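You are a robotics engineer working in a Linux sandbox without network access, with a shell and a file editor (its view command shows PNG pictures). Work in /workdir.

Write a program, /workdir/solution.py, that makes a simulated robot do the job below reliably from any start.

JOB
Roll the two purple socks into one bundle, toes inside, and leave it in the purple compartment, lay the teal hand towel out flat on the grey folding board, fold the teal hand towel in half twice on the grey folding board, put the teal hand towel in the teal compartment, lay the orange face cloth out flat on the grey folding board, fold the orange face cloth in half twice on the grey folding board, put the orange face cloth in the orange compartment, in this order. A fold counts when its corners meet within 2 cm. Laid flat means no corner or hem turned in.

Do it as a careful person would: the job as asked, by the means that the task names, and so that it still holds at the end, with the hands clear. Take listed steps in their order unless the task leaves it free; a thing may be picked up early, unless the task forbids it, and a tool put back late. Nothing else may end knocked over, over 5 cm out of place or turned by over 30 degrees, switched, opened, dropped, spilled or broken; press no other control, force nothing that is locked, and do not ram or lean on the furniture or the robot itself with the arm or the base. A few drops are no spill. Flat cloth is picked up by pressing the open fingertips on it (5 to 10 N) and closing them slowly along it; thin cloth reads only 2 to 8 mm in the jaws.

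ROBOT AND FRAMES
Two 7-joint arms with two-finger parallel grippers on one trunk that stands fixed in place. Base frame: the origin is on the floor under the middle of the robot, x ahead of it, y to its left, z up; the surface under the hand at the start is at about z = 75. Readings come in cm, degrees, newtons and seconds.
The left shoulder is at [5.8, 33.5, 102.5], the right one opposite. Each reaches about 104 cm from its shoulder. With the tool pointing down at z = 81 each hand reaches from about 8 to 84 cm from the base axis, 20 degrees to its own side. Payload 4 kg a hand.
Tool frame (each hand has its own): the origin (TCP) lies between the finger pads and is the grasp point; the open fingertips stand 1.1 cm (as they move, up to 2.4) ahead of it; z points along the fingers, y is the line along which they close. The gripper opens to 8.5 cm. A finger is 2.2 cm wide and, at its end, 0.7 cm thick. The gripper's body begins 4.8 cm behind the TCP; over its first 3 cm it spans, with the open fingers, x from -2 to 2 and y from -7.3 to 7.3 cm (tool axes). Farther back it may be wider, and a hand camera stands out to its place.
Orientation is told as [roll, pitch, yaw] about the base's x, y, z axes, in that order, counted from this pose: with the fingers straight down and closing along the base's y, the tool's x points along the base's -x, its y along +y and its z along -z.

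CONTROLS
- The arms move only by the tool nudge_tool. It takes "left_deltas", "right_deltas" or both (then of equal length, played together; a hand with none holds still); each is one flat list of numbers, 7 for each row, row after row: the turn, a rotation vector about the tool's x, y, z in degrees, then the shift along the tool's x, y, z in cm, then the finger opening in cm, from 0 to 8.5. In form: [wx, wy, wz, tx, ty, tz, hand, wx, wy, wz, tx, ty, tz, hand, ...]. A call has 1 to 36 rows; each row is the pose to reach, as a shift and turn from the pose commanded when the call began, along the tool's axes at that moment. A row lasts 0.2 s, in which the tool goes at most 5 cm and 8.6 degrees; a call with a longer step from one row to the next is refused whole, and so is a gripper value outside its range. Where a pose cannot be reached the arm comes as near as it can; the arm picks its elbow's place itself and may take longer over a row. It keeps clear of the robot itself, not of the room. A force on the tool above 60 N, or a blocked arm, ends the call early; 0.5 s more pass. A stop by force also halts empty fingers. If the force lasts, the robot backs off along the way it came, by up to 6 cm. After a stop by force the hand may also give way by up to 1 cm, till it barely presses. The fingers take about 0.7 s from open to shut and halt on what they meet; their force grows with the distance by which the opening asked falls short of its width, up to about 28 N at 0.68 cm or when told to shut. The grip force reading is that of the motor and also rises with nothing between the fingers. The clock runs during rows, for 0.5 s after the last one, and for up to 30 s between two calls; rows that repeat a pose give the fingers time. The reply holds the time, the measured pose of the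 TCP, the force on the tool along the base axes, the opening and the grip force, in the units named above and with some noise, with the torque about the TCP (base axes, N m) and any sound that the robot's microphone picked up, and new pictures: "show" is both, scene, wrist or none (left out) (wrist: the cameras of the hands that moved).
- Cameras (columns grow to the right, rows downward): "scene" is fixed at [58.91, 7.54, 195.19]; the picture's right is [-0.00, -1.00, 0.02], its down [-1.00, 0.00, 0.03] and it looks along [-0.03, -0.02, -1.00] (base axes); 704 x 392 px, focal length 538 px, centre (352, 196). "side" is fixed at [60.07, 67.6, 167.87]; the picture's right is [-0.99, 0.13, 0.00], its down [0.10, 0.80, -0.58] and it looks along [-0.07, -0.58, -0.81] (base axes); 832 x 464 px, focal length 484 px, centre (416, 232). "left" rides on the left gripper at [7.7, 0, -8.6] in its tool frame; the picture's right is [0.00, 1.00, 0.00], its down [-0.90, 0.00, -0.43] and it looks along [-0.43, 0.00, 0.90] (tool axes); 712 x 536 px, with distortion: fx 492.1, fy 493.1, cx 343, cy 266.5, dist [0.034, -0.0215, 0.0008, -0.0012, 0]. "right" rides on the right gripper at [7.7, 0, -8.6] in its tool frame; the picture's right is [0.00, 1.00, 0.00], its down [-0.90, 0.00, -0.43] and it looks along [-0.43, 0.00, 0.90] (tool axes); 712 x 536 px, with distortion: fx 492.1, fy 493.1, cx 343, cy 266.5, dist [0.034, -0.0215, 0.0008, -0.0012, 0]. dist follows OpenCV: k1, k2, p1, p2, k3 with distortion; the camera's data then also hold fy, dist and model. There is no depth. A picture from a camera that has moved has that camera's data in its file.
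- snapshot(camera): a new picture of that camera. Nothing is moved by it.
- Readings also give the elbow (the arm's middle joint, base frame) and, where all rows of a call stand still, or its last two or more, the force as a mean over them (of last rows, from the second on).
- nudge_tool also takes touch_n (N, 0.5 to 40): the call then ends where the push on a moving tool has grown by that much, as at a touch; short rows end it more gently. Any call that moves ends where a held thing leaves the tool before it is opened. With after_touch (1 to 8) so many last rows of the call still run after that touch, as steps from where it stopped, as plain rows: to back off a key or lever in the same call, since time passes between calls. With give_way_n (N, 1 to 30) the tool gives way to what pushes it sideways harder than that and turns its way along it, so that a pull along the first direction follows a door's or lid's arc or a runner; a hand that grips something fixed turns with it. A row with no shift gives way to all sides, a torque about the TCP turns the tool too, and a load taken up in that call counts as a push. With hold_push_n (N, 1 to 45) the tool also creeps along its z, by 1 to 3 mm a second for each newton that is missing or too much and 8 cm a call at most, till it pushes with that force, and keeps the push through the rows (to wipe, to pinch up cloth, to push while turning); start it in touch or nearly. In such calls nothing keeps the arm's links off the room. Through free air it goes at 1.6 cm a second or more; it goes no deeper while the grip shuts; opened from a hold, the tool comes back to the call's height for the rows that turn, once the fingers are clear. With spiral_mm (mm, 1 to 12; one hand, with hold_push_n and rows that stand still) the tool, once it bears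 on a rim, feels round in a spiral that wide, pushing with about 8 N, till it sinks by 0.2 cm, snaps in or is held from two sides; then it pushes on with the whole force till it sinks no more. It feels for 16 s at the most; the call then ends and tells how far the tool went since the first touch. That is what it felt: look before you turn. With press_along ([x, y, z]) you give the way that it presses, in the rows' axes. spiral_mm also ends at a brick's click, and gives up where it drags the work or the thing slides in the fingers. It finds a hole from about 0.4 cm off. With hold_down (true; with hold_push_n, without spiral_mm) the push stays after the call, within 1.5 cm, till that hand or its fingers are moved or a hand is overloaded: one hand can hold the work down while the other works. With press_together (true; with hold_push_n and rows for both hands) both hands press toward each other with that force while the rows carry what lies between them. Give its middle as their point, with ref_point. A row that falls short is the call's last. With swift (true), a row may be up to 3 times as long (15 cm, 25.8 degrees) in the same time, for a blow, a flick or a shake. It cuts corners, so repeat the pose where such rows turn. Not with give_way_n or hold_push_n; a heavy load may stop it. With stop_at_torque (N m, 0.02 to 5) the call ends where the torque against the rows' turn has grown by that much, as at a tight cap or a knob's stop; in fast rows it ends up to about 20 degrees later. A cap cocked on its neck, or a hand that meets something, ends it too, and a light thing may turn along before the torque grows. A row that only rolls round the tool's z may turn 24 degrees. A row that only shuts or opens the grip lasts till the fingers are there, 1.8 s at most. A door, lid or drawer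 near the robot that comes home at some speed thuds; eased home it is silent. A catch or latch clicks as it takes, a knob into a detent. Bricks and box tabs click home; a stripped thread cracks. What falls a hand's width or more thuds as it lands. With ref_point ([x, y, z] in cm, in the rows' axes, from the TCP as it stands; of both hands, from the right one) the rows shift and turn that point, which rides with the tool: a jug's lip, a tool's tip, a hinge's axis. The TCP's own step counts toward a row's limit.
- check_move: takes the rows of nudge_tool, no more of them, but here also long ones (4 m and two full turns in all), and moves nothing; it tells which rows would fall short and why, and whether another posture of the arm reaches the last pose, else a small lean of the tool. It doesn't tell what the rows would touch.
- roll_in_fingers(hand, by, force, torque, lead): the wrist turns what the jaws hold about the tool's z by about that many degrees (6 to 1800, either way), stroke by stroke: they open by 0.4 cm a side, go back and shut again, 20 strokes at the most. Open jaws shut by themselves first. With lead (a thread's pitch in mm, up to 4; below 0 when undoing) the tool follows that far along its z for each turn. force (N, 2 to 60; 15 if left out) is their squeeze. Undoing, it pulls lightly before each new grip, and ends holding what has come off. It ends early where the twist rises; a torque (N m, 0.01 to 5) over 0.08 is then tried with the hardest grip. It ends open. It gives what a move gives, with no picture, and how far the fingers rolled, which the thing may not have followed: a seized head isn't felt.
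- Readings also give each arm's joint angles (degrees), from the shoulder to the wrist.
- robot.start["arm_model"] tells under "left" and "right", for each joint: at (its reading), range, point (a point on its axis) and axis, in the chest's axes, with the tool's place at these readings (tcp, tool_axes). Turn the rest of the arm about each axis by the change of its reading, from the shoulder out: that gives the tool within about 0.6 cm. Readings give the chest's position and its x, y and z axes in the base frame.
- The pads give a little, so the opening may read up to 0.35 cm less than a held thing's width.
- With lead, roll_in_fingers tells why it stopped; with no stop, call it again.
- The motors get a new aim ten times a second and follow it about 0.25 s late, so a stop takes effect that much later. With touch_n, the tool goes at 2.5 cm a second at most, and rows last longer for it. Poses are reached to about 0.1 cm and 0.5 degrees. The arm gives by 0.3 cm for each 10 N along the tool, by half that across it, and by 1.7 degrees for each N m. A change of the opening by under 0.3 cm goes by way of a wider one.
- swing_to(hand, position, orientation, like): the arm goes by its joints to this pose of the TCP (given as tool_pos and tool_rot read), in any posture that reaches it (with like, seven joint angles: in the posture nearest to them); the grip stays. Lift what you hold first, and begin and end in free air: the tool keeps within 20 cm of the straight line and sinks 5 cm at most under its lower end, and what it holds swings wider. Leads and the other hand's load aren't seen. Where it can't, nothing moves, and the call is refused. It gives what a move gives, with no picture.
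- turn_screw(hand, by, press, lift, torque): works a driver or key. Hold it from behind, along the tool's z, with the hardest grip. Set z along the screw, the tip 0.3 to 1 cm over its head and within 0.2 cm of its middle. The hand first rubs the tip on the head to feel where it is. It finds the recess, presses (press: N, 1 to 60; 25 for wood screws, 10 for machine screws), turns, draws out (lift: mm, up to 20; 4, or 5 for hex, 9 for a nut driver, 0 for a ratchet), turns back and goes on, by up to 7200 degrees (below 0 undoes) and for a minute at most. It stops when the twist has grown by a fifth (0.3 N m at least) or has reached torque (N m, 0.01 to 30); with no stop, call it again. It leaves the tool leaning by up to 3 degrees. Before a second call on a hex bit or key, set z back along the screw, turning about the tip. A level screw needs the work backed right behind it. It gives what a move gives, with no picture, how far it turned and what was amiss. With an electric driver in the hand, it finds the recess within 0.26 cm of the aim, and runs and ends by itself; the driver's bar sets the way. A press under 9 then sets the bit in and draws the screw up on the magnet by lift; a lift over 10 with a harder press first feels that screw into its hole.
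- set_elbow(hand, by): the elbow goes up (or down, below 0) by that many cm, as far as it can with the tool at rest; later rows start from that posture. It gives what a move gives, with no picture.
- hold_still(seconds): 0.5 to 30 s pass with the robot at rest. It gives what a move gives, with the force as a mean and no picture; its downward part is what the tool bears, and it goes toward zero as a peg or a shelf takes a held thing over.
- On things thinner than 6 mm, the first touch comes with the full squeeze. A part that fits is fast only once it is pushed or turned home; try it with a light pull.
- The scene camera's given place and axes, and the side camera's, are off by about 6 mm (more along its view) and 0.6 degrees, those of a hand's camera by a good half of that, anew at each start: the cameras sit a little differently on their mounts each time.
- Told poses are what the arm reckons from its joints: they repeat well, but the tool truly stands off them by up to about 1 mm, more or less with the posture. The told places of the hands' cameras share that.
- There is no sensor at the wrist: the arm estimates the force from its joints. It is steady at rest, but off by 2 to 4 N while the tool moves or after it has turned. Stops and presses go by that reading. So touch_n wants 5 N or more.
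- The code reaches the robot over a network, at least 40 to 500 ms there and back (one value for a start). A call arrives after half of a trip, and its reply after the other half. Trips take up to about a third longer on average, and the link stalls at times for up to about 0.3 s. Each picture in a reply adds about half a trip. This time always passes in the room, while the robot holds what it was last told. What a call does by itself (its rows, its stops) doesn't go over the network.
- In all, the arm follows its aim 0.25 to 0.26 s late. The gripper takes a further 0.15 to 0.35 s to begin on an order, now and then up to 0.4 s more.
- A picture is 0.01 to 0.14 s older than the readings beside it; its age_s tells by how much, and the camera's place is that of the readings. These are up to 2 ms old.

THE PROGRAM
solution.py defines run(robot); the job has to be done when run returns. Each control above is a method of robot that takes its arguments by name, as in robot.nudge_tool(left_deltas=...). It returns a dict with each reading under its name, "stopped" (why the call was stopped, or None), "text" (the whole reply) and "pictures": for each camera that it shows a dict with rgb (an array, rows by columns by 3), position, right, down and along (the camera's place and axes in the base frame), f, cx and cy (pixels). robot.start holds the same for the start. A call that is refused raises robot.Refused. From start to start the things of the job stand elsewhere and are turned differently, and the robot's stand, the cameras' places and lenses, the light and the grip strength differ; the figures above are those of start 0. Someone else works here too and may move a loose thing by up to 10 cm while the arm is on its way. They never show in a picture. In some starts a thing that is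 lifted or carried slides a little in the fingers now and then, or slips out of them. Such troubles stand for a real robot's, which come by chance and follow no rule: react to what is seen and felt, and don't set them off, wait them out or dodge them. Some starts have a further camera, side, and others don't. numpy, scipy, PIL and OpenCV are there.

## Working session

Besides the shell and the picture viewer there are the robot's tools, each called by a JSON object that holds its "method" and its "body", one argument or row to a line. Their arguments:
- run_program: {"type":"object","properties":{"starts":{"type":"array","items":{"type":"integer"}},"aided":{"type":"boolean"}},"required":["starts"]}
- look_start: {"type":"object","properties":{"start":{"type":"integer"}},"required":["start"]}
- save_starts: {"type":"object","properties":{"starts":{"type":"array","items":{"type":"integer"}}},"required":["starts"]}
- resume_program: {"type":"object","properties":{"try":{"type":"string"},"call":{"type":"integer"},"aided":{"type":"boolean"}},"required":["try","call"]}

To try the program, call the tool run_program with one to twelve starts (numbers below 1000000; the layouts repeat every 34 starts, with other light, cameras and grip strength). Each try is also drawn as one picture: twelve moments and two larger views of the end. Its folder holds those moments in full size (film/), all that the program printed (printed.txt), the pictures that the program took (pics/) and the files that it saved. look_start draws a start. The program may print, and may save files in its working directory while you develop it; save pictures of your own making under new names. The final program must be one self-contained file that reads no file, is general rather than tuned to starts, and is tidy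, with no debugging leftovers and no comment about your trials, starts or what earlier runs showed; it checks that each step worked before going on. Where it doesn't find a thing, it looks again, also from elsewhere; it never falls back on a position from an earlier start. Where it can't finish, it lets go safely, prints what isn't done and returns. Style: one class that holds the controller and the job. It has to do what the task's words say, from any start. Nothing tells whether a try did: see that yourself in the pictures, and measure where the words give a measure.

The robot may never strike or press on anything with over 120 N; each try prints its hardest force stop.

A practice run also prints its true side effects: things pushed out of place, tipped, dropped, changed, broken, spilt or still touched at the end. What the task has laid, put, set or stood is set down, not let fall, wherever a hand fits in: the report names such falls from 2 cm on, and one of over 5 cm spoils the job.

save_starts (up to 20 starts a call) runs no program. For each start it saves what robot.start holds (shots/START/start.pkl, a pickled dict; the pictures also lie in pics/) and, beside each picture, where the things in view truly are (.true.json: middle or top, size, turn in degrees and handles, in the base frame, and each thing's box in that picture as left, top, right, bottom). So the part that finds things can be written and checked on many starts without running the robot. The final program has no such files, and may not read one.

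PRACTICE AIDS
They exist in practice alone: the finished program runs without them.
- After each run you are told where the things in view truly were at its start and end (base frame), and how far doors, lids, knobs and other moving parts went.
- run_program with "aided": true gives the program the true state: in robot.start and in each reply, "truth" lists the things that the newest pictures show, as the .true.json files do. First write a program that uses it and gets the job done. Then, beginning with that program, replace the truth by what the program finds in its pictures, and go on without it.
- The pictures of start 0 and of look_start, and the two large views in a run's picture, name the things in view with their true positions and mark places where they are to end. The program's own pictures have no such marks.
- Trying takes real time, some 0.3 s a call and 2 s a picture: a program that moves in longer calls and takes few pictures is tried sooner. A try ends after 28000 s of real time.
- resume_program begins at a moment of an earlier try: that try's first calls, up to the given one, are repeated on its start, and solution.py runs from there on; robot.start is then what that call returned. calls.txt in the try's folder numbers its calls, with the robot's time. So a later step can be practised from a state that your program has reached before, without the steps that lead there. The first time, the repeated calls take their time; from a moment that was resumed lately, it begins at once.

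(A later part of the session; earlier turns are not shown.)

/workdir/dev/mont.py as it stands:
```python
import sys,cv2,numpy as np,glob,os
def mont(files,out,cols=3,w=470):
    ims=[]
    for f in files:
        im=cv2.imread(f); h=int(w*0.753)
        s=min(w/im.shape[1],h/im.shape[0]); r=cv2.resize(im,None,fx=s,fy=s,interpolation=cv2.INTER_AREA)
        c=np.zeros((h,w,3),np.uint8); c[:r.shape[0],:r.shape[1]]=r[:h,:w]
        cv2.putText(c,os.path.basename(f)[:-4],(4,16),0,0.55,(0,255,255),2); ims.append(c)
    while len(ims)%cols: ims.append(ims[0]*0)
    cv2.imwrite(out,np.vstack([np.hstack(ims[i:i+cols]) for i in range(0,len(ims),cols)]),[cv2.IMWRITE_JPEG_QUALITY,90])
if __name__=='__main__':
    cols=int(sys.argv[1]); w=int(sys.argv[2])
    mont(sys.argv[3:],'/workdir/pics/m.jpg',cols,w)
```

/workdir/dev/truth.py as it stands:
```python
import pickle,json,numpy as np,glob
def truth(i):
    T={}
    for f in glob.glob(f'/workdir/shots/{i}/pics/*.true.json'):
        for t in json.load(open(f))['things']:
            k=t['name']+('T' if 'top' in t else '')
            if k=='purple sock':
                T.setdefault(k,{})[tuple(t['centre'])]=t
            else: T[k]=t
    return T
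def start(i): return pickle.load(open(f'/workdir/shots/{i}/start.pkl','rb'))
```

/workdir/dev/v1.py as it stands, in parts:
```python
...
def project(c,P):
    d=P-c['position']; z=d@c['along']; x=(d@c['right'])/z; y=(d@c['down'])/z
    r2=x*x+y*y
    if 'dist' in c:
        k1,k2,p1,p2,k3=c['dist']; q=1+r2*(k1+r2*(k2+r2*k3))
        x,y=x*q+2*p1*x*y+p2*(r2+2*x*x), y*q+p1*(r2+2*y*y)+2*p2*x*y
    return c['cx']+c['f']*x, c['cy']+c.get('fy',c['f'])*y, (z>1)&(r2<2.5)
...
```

View /workdir/pics/m.jpg

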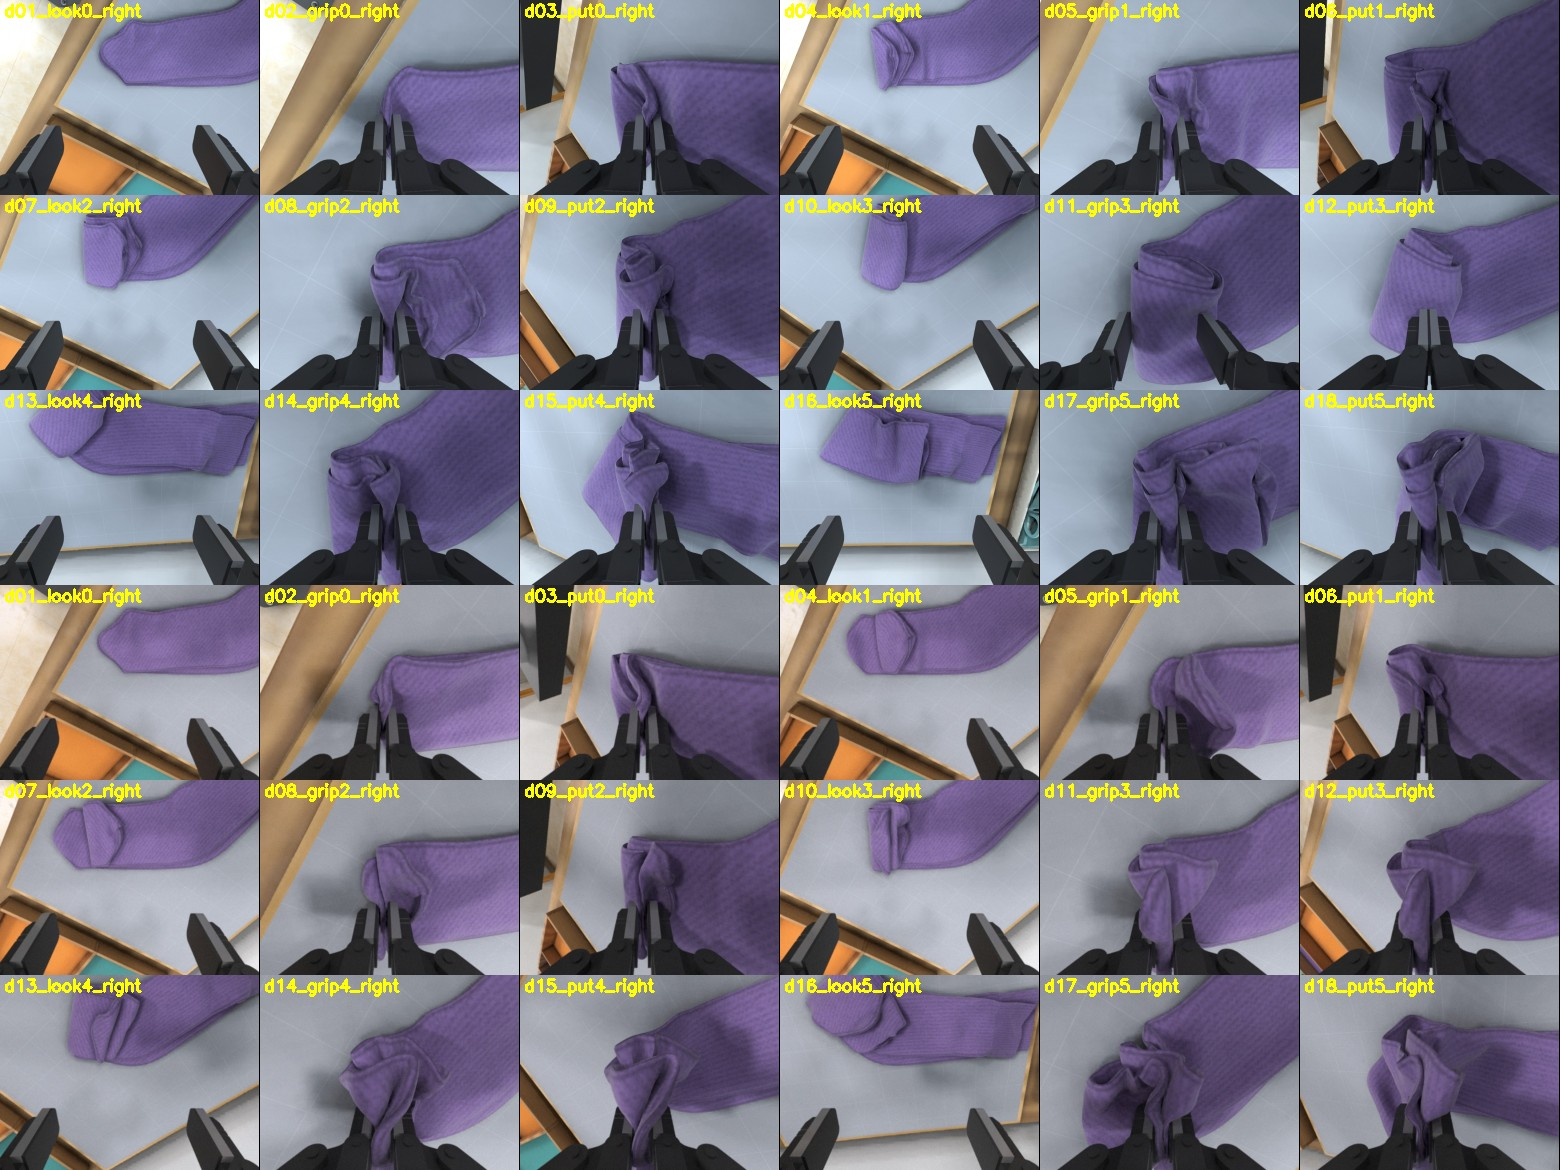

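```bash
cd /workdir/runs; grep -v TRUE 005_start6/log.txt | sed -n '16,34p' | cut -c1-190; grep -v ' \. ' 005_start3/log.txt | cut -c1-200;  grep -v ' \. ' 005_start24/log.txt | cut -c1-200; python3 /workdir/dev/mont.py 5 310 $(ls 005_start3/d*.jpg | grep -v pinch) $(ls 005_start24/d*.jpg | grep -E 'side|top|diag_scene')
```

```text
[ 39.4  184 #14]  . nudge  7 r [-4.2 -2.8  3.5] F [-1.1 -0.7 -0.2] o2.45 j467 [ 23 117  90]
[ 39.4  184 #14]    ! right hand out of reach, approached as far as the arm can: row 4 (row 4: joint 6 at its end (1 is at the shoulder); short by 2.6 cm and 0.0 degrees)
[ 41.4  195 #15]  . nudge {'swift': True, 'show': 'wrist'} 4 r [-4.  -4.5 17. ] F [-0.1 -0.9 -1.5] o8.53 j467 [82 64 90]
[ 41.4  195 #15] flip 2 rear 8.90000000000001 -0.13758435951019324
[ 43.1  200 #16]  . nudge  5 r [-8.  -5.6  2.7] F [ 3.  -1.8  9.5] o4.93 j467 [100  37  88]
[ 52.0  251 #17]  . nudge {'hold_push_n': 6, 'show': 'wrist'} 10 r [-8.1 -5.6  3.1] F [ 0.9 -1.9  5.7] o0.68 j467 [100  38  88]
[ 54.7  266 #18]  . nudge {'show': 'wrist'} 10 r [-1.7 -0.5  4.3] F [-0.7 -1.2 -0.2] o0.68 j467 [ 16 117  98]
[ 54.7  266 #18]    ! right hand out of reach, approached as far as the arm can: row 8 (row 8: joint 6 at its end (1 is at the shoulder); short by 0.4 cm and 1.0 degrees)
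[ 56.4  273 #19]  . nudge  7 r [-1.2 -0.2  5.8] F [ 0.9 -1.1  0.9] o2.69 j467 [ 17 117 100]
[ 56.4  273 #19]    ! right hand out of reach, approached as far as the arm can: row 4 (row 4: joint 6 at its end (1 is at the shoulder); short by 1.5 cm and 2.0 degrees)
[ 58.3  277 #20]  . nudge {'swift': True, 'show': 'wrist'} 4 r [-0.4 -1.7 17. ] F [1.2 0.4 0. ] o8.53 j467 [ 71  70 113]
[ 58.3  277 #20] flip 3 rear 13.100000000000001 -0.003737841104985502
[ 60.0  282 #21]  . nudge  5 r [-4.2 -2.8  2.8] F [4.4 4.2 9. ] o5.37 j467 [ 91  44 104]
[ 61.2  289 #22]  . nudge {'hold_push_n': 6, 'show': 'wrist'} 11 r [-4.2 -2.8  3.1] F [0.7 0.8 5.1] o5.27 j467 [ 92  44 104]
[ 61.2  289 #22]    ! stopped in row 3 (right hand): the held thing left the tool; the commanded pose is now the measured one
[ 62.7  297 #23]  . nudge {'show': 'wrist'} 12 r [-3.1 -1.7  6.5] F [-0.7  1.1 -0.7] o0.00 j467 [ 83  54 119]
[ 62.7  297 #23]    ! stopped in row 5 (right hand): the held thing left the tool; the commanded pose is now the measured one
[ 64.9  303 #24]  . nudge  7 r [-3.1  1.4 14.8] F [ 1.  -1.   0.8] o2.01 j467 [ 73  67 115]
[ 66.5  306 #25]  . nudge {'swift': True, 'show': 'wrist'} 3 r [ 2.   3.9 16.9] F [-0.3 -0.2  1.3] o8.53 j467 [ 56  76 134]
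[ 38.9  141 #8] TRUE teal hand towel [[-0.7, 16.5, 0.4], [-5.8, 18.6, 8.8], [-5.6, -8.3, 2.8], [0.3, -4.5, 0.3]] open 0.39 top 12.7
[ 42.0  150 #9]    ! right hand out of reach, approached as far as the arm can: row 11 (row 11: joint 1 at its end (1 is at the shoulder); short by 0.7 cm and 3.0 degrees)
[ 43.2  154 #10]    ! right hand out of reach, approached as far as the arm can: row 1 (row 1: joint 1 at its end (1 is at the shoulder); short by 2.2 cm and 5.0 degrees)
[ 49.0  179 #13]    ! taken
[ 49.0  179 #13] TRUE teal hand towel [[5.6, 23.0, 7.8], [-0.8, 16.2, 25.1], [-4.9, 5.9, 1.0], [-2.8, -0.6, 0.3]] open 0.28 top 29.4
[ 55.6  205 #15] TRUE teal hand towel [[6.2, 26.8, -0.9], [-10.5, 16.2, 0.3], [-4.9, 6.2, 1.1], [-2.9, -0.4, 0.3]] open 0.42 top 4.6
[ 55.6  205 #15] (0, 3) 28.706967795293185
[ 55.6  205 #15] (1, 2) 11.489125293076057
[ 55.6  205 #15] (0, 1) 19.816407343411168
[ 55.6  205 #15] (2, 3) 6.942621983083913
[ 58.7  212 #16]    ! right hand out of reach, approached as far as the arm can: row 8 (row 8: joint 1 at its end (1 is at the shoulder); short by 0.4 cm and 1.0 degrees)
[ 60.0  216 #17]    ! right hand out of reach, approached as far as the arm can: row 1 (row 1: joint 1 at its end (1 is at the shoulder); short by 2.9 cm and 8.0 degrees)
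[ 65.0  233 #19]    ! right hand out of reach, approached as far as the arm can: row 1 (row 1: joint 1 at its end (1 is at the shoulder); short by 1.5 cm and 0.0 degrees)
[ 65.0  234 #20]    ! taken
[ 65.0  234 #20] TRUE teal hand towel [[6.2, 26.8, -0.9], [-10.5, 16.2, 0.3], [-4.9, 6.2, 1.1], [-2.9, -0.4, 0.3]] open 0.42 top 4.6
[ 68.1  241 #21]    ! right hand out of reach, approached as far as the arm can: row 7 (row 7: joint 1 at its end (1 is at the shoulder); short by 2.5 cm and 0.0 degrees)
[ 71.9  253 #22] TRUE teal hand towel [[6.2, 26.8, -0.9], [-10.5, 16.2, 0.3], [-4.9, 6.2, 1.1], [-2.9, -0.4, 0.3]] open 0.42 top 4.6
[ 35.8  119 #8] TRUE orange face cloth [[-6.4, 1.6, 0.3], [-4.8, 23.4, 2.7], [-10.5, 5.6, 0.3], [2.0, -8.8, 0.3]] open 0.51 top 5.8
[ 49.1  166 #12]    ! stopped in row 3 (right hand): the held thing left the tool; the commanded pose is now the measured one
[ 49.1  170 #13]    ! taken
[ 49.1  170 #13] TRUE orange face cloth [[-7.0, 2.5, 0.3], [-4.3, 22.0, 6.3], [-11.0, 5.8, 0.3], [1.9, -8.8, 0.3]] open 0.51 top 9.4
[ 57.4  200 #15] TRUE orange face cloth [[7.3, 15.2, 0.9], [-13.9, 18.7, 0.4], [0.2, 21.8, 0.3], [1.5, 2.3, 0.3]] open 0.45 top 3.9
[ 57.4  200 #15] (0, 3) 14.156623891309676
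[ 57.4  200 #15] (1, 2) 14.437104972950776
[ 57.4  200 #15] (0, 1) 21.49278948857034
[ 57.4  200 #15] (2, 3) 19.543285291884782
[ 59.9  203 #16]    ! right hand out of reach, approached as far as the arm can: row 7 (row 7: joint 1 at its end (1 is at the shoulder); short by 3.1 cm and 8.0 degrees)
[ 61.3  204 #17]    ! right hand out of reach, approached as far as the arm can: row 1 (row 1: joint 1 at its end (1 is at the shoulder); short by 3.3 cm and 8.0 degrees)
[ 66.5  214 #19]    ! right hand out of reach, approached as far as the arm can: row 1 (row 1: joint 1 at its end (1 is at the shoulder); short by 3.0 cm and 0.0 degrees)
[ 66.5  216 #20]    ! taken
[ 66.5  216 #20] TRUE orange face cloth [[7.3, 15.2, 0.9], [-13.9, 18.7, 0.4], [0.2, 21.8, 0.3], [1.5, 2.3, 0.3]] open 0.45 top 3.9
[ 68.9  219 #21]    ! right hand out of reach, approached as far as the arm can: row 4 (row 4: joint 1 at its end (1 is at the shoulder); short by 0.6 cm and 0.0 degrees)
[ 71.5  224 #22] TRUE orange face cloth [[7.3, 15.2, 0.9], [-13.9, 18.7, 0.4], [0.2, 21.8, 0.3], [1.5, 2.3, 0.3]] open 0.45 top 3.9
```

View /workdir/pics/m.jpg

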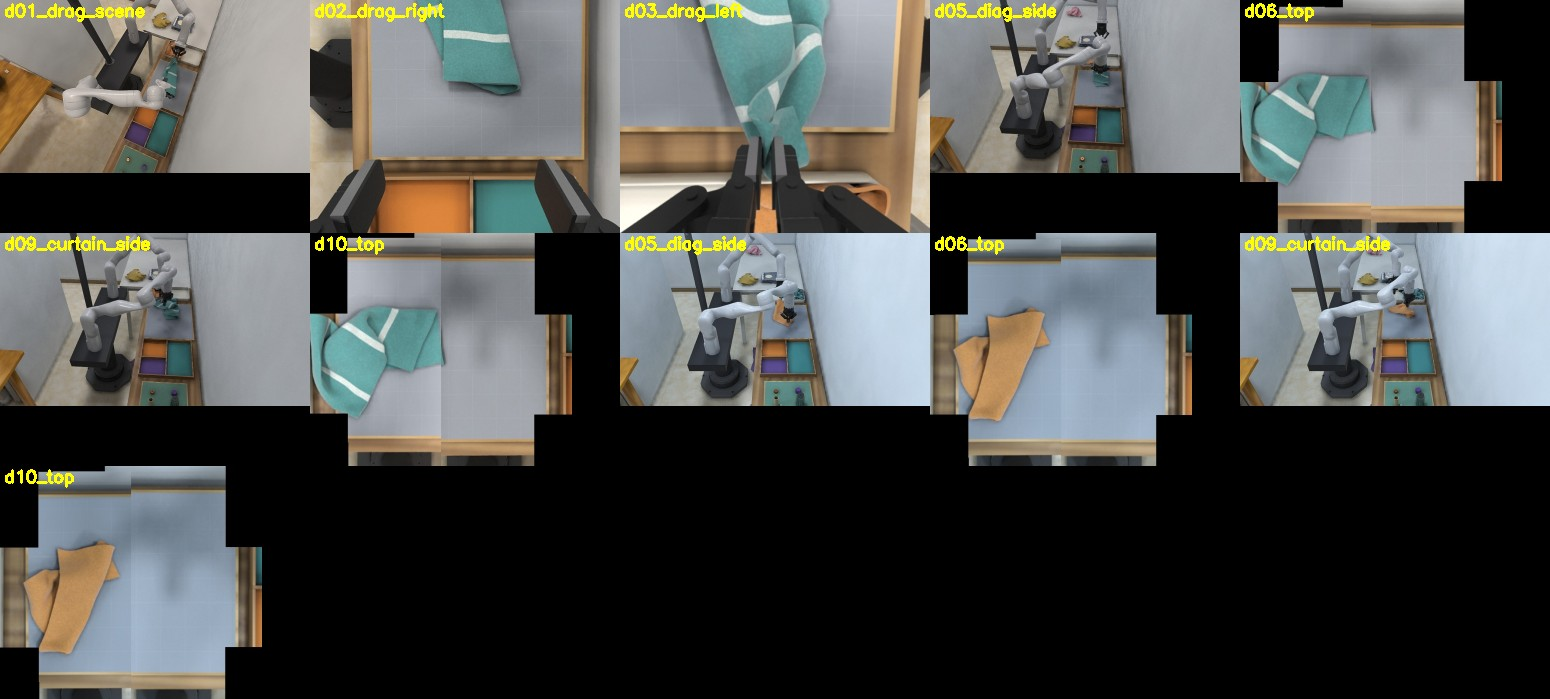

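```bash
cd /workdir/runs; grep ' \. ' 005_start3/log.txt | sed -n '7,13p;16,18p' | cut -c1-200; grep ' \. ' 005_start24/log.txt | sed -n '8,12p' | cut -c1-200; python3 /workdir/dev/mont.py 2 700 005_start3/film/0[67]*.png
```

```text
[ 37.9  135 #7]  . nudge  36 l [-4.  20.  14.9] F [ 2.  -0.5 -1.5] o0.59 j467 [90 53 77] 36 r [ -4.2 -20.4  27.5] F [1.9 0.3 2.8] o7.92 j467 [78 77 81]
[ 38.9  141 #8]  . nudge {'show': 'both'} 2 l [-4.  21.9 13.7] F [ 2.6  0.1 -0.6] o0.59 j467 [91 52 79] 2 r [ -2.9 -17.4  26.9] F [ 2.2 -2.2  0.4] o8.51 j467 [80 70 68]
[ 42.0  150 #9]  . nudge  12 r [-0.4 -4.1 12. ] F [ 1.5 -0.3  0.7] o3.47 j467 [ 68  91 106]
[ 43.2  154 #10]  . nudge  4 r [-0.4 -4.2 11.8] F [ 0.  -0.7  1.3] o3.00 j467 [ 68  91 106]
[ 45.6  161 #11]  . nudge {'hold_push_n': 7, 'show': 'wrist'} 8 r [-0.4 -4.2 10.8] F [ 1.9 -1.4 -0.2] o0.00 j467 [ 69  90 106]
[ 49.0  177 #12]  . nudge {'show': 'both'} 14 l [ 0.  20.1 30.2] F [ 3.2 -0.1 -0.5] o0.59 j467 [66 78 77] 14 r [ -0.1 -20.1  30.1] F [ 1.1 -2.1  1.8] o0.00 j467 [69 89 50]
[ 49.0  179 #13]  . snaps {'camera': 'side'}
[ 58.7  212 #16]  . nudge  12 l [-7.3 15.1 15.7] F [ 0.3 -0.6 -0.2] o4.51 j467 [ 86  65 110] 12 r [-3.8 -0.7 15.9] F [ 0.8 -0.8  1.2] o4.48 j467 [69 89 83]
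[ 60.0  216 #17]  . nudge  6 l [-7.9 14.9 13.6] F [ 1.3 -0.9 -0.2] o2.52 j467 [ 88  63 113] 6 r [-3.9 -0.6 15.7] F [ 1.2 -0.4  1.1] o2.49 j467 [69 91 82]
[ 63.9  228 #18]  . nudge {'hold_push_n': 7, 'show': 'wrist'} 8 l [-8.1 14.6 10.6] F [ 0.3  0.4 -1.1] o0.00 j467 [ 91  59 112] 8 r [-4.  -0.4 14.2] F [ 0.8 -1.8  1.3] o0.00 j467 [71 89 81]
[ 35.8  119 #8]  . nudge {'show': 'both'} 4 l [-4.1 21.9  6.6] F [-1.8 -3.  -0.2] o0.36 j467 [95 42 77] 4 r [ -3.  -17.3  27. ] F [-1.9  2.8 -0.4] o8.51 j467 [79 70 76]
[ 38.4  127 #9]  . nudge  5 r [ 1.7 -6.9 10. ] F [-3.8  3.9 -3. ] o3.04 j467 [69 81 32]
[ 39.8  131 #10]  . nudge  3 r [ 1.7 -6.8  2.8] F [-2.3  3.8  1.7] o3.00 j467 [72 75 29]
[ 47.8  160 #11]  . nudge {'hold_push_n': 7, 'show': 'wrist'} 8 r [ 1.6 -6.8  2.8] F [-3.7  3.9  6.1] o0.68 j467 [73 74 29]
[ 49.1  166 #12]  . nudge {'show': 'both'} 10 l [-3.4 20.4 10.6] F [-2.2 -3.3  3.1] o0.36 j467 [92 47 76] 10 r [ 1.7 -8.1  6.8] F [-3.4  0.7  5.3] o0.00 j467 [74 75 31]
```

View /workdir/pics/m.jpg

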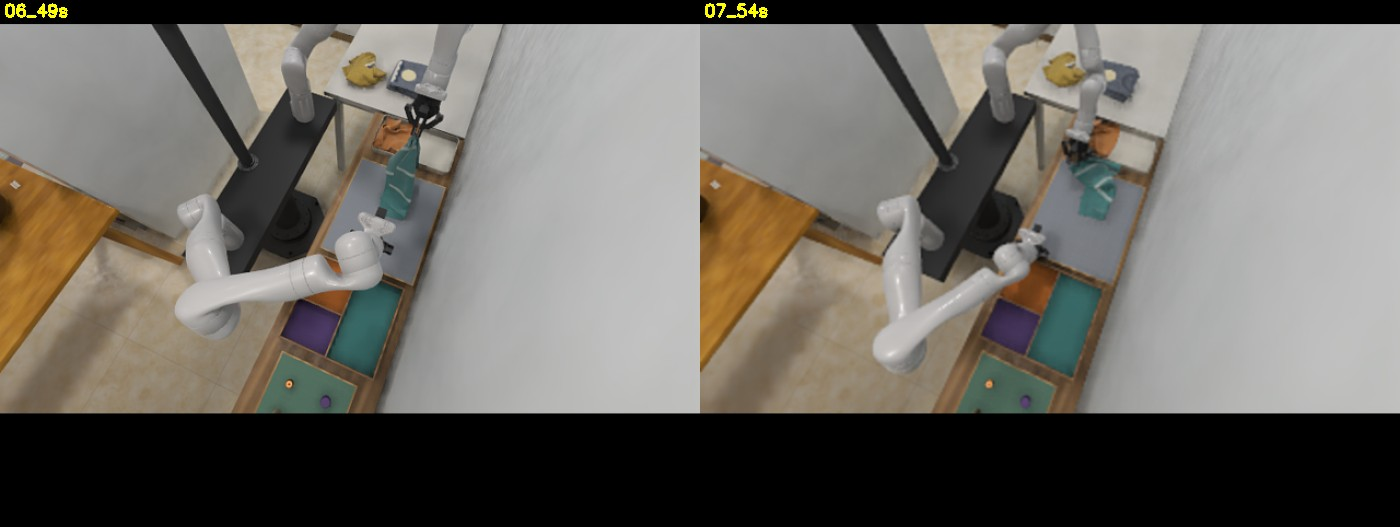

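```bash
cd /workdir/runs; python3 /workdir/dev/mont.py 4 380 005_start24/d0[234]*.jpg 005_start6/d19*.jpg
```

```text
(no output)
```

View /workdir/pics/m.jpg

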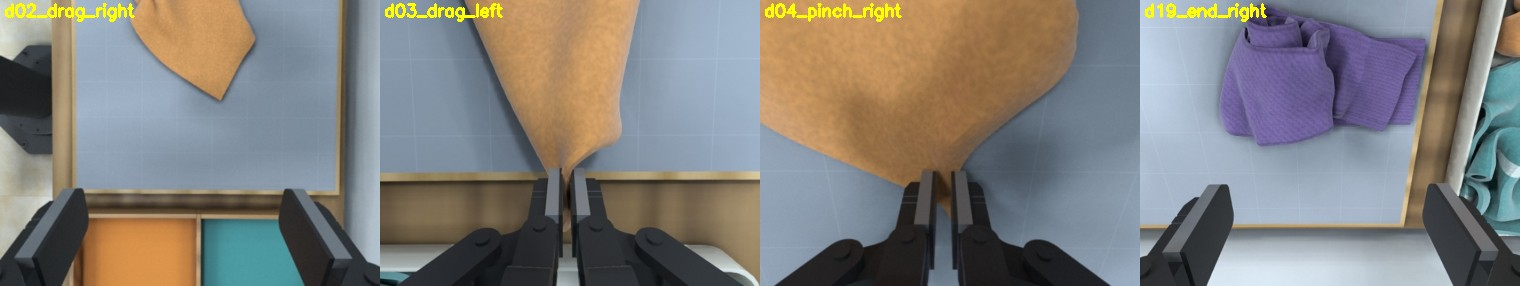

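```bash
cd /workdir; cat > dev/v2.py <<'E'
from v1 import *
from scipy.spatial.transform import Rotation as Rot
cand=[]
for i in range(40):
    d=start(i)
    for k in ('scene','side'):
        c=d['pictures'][k]
        for h in ('left','right'):
            p=np.array(d[h+'_tool_pos']); v=p+[0,0,10]-c['position']; r=np.linalg.norm(v)
            x,y,ok=project(c,p+[0,0,10]); H,Wd=c['rgb'].shape[:2]
            s=c['f']/r
            if 16*s<x<Wd-16*s and 16*s<y<H-16*s: cand.append((abs(v[1])/r,abs(v[0])/r,s,i,k,h))
a=sorted(cand,key=lambda t:-t[0]*t[2]**.5)[:3]+sorted(cand,key=lambda t:-t[1]*t[2]**.5)[:1]
out=[]
for _,_,s,i,k,h in a:
    d=start(i); c=d['pictures'][k]; p=np.array(d[h+'_tool_pos']); x,y,_=project(c,p+[0,0,10]); Z=380/(32*s)
    M=np.array([[Z,0,190-Z*x],[0,Z,190-Z*y]]); im=cv2.warpAffine(c['rgb'][:,:,::-1],M,(380,380),flags=cv2.INTER_CUBIC)
    for q,col in (([0,0,0],(0,0,255)),([-7.7,0,8.6],(0,255,0)),([7.7,0,8.6],(255,0,0)),([-10,0,16],(0,255,255)),([5,0,8.6],(255,0,255))):
        u,v,_=project(c,p+q); cv2.circle(im,(int(190+Z*(u-x)),int(190+Z*(v-y))),3,col,-1)
    out.append(im); print(i,k,h,c['position'],p)
cv2.imwrite('/workdir/pics/m.jpg',np.hstack(out))
E
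cd dev; python3 v2.py
```

```text
22 side left [ 68.46  84.83 144.9 ] [ 53.95  36.22 100.08]
23 side left [ 50.16  70.76 159.07] [ 41.43  19.75 109.28]
39 side right [ 29.03 -86.56 150.58] [ 43.56 -14.79 108.52]
38 side right [130.05 -28.51 175.65] [ 36.95   6.93 103.71]
```

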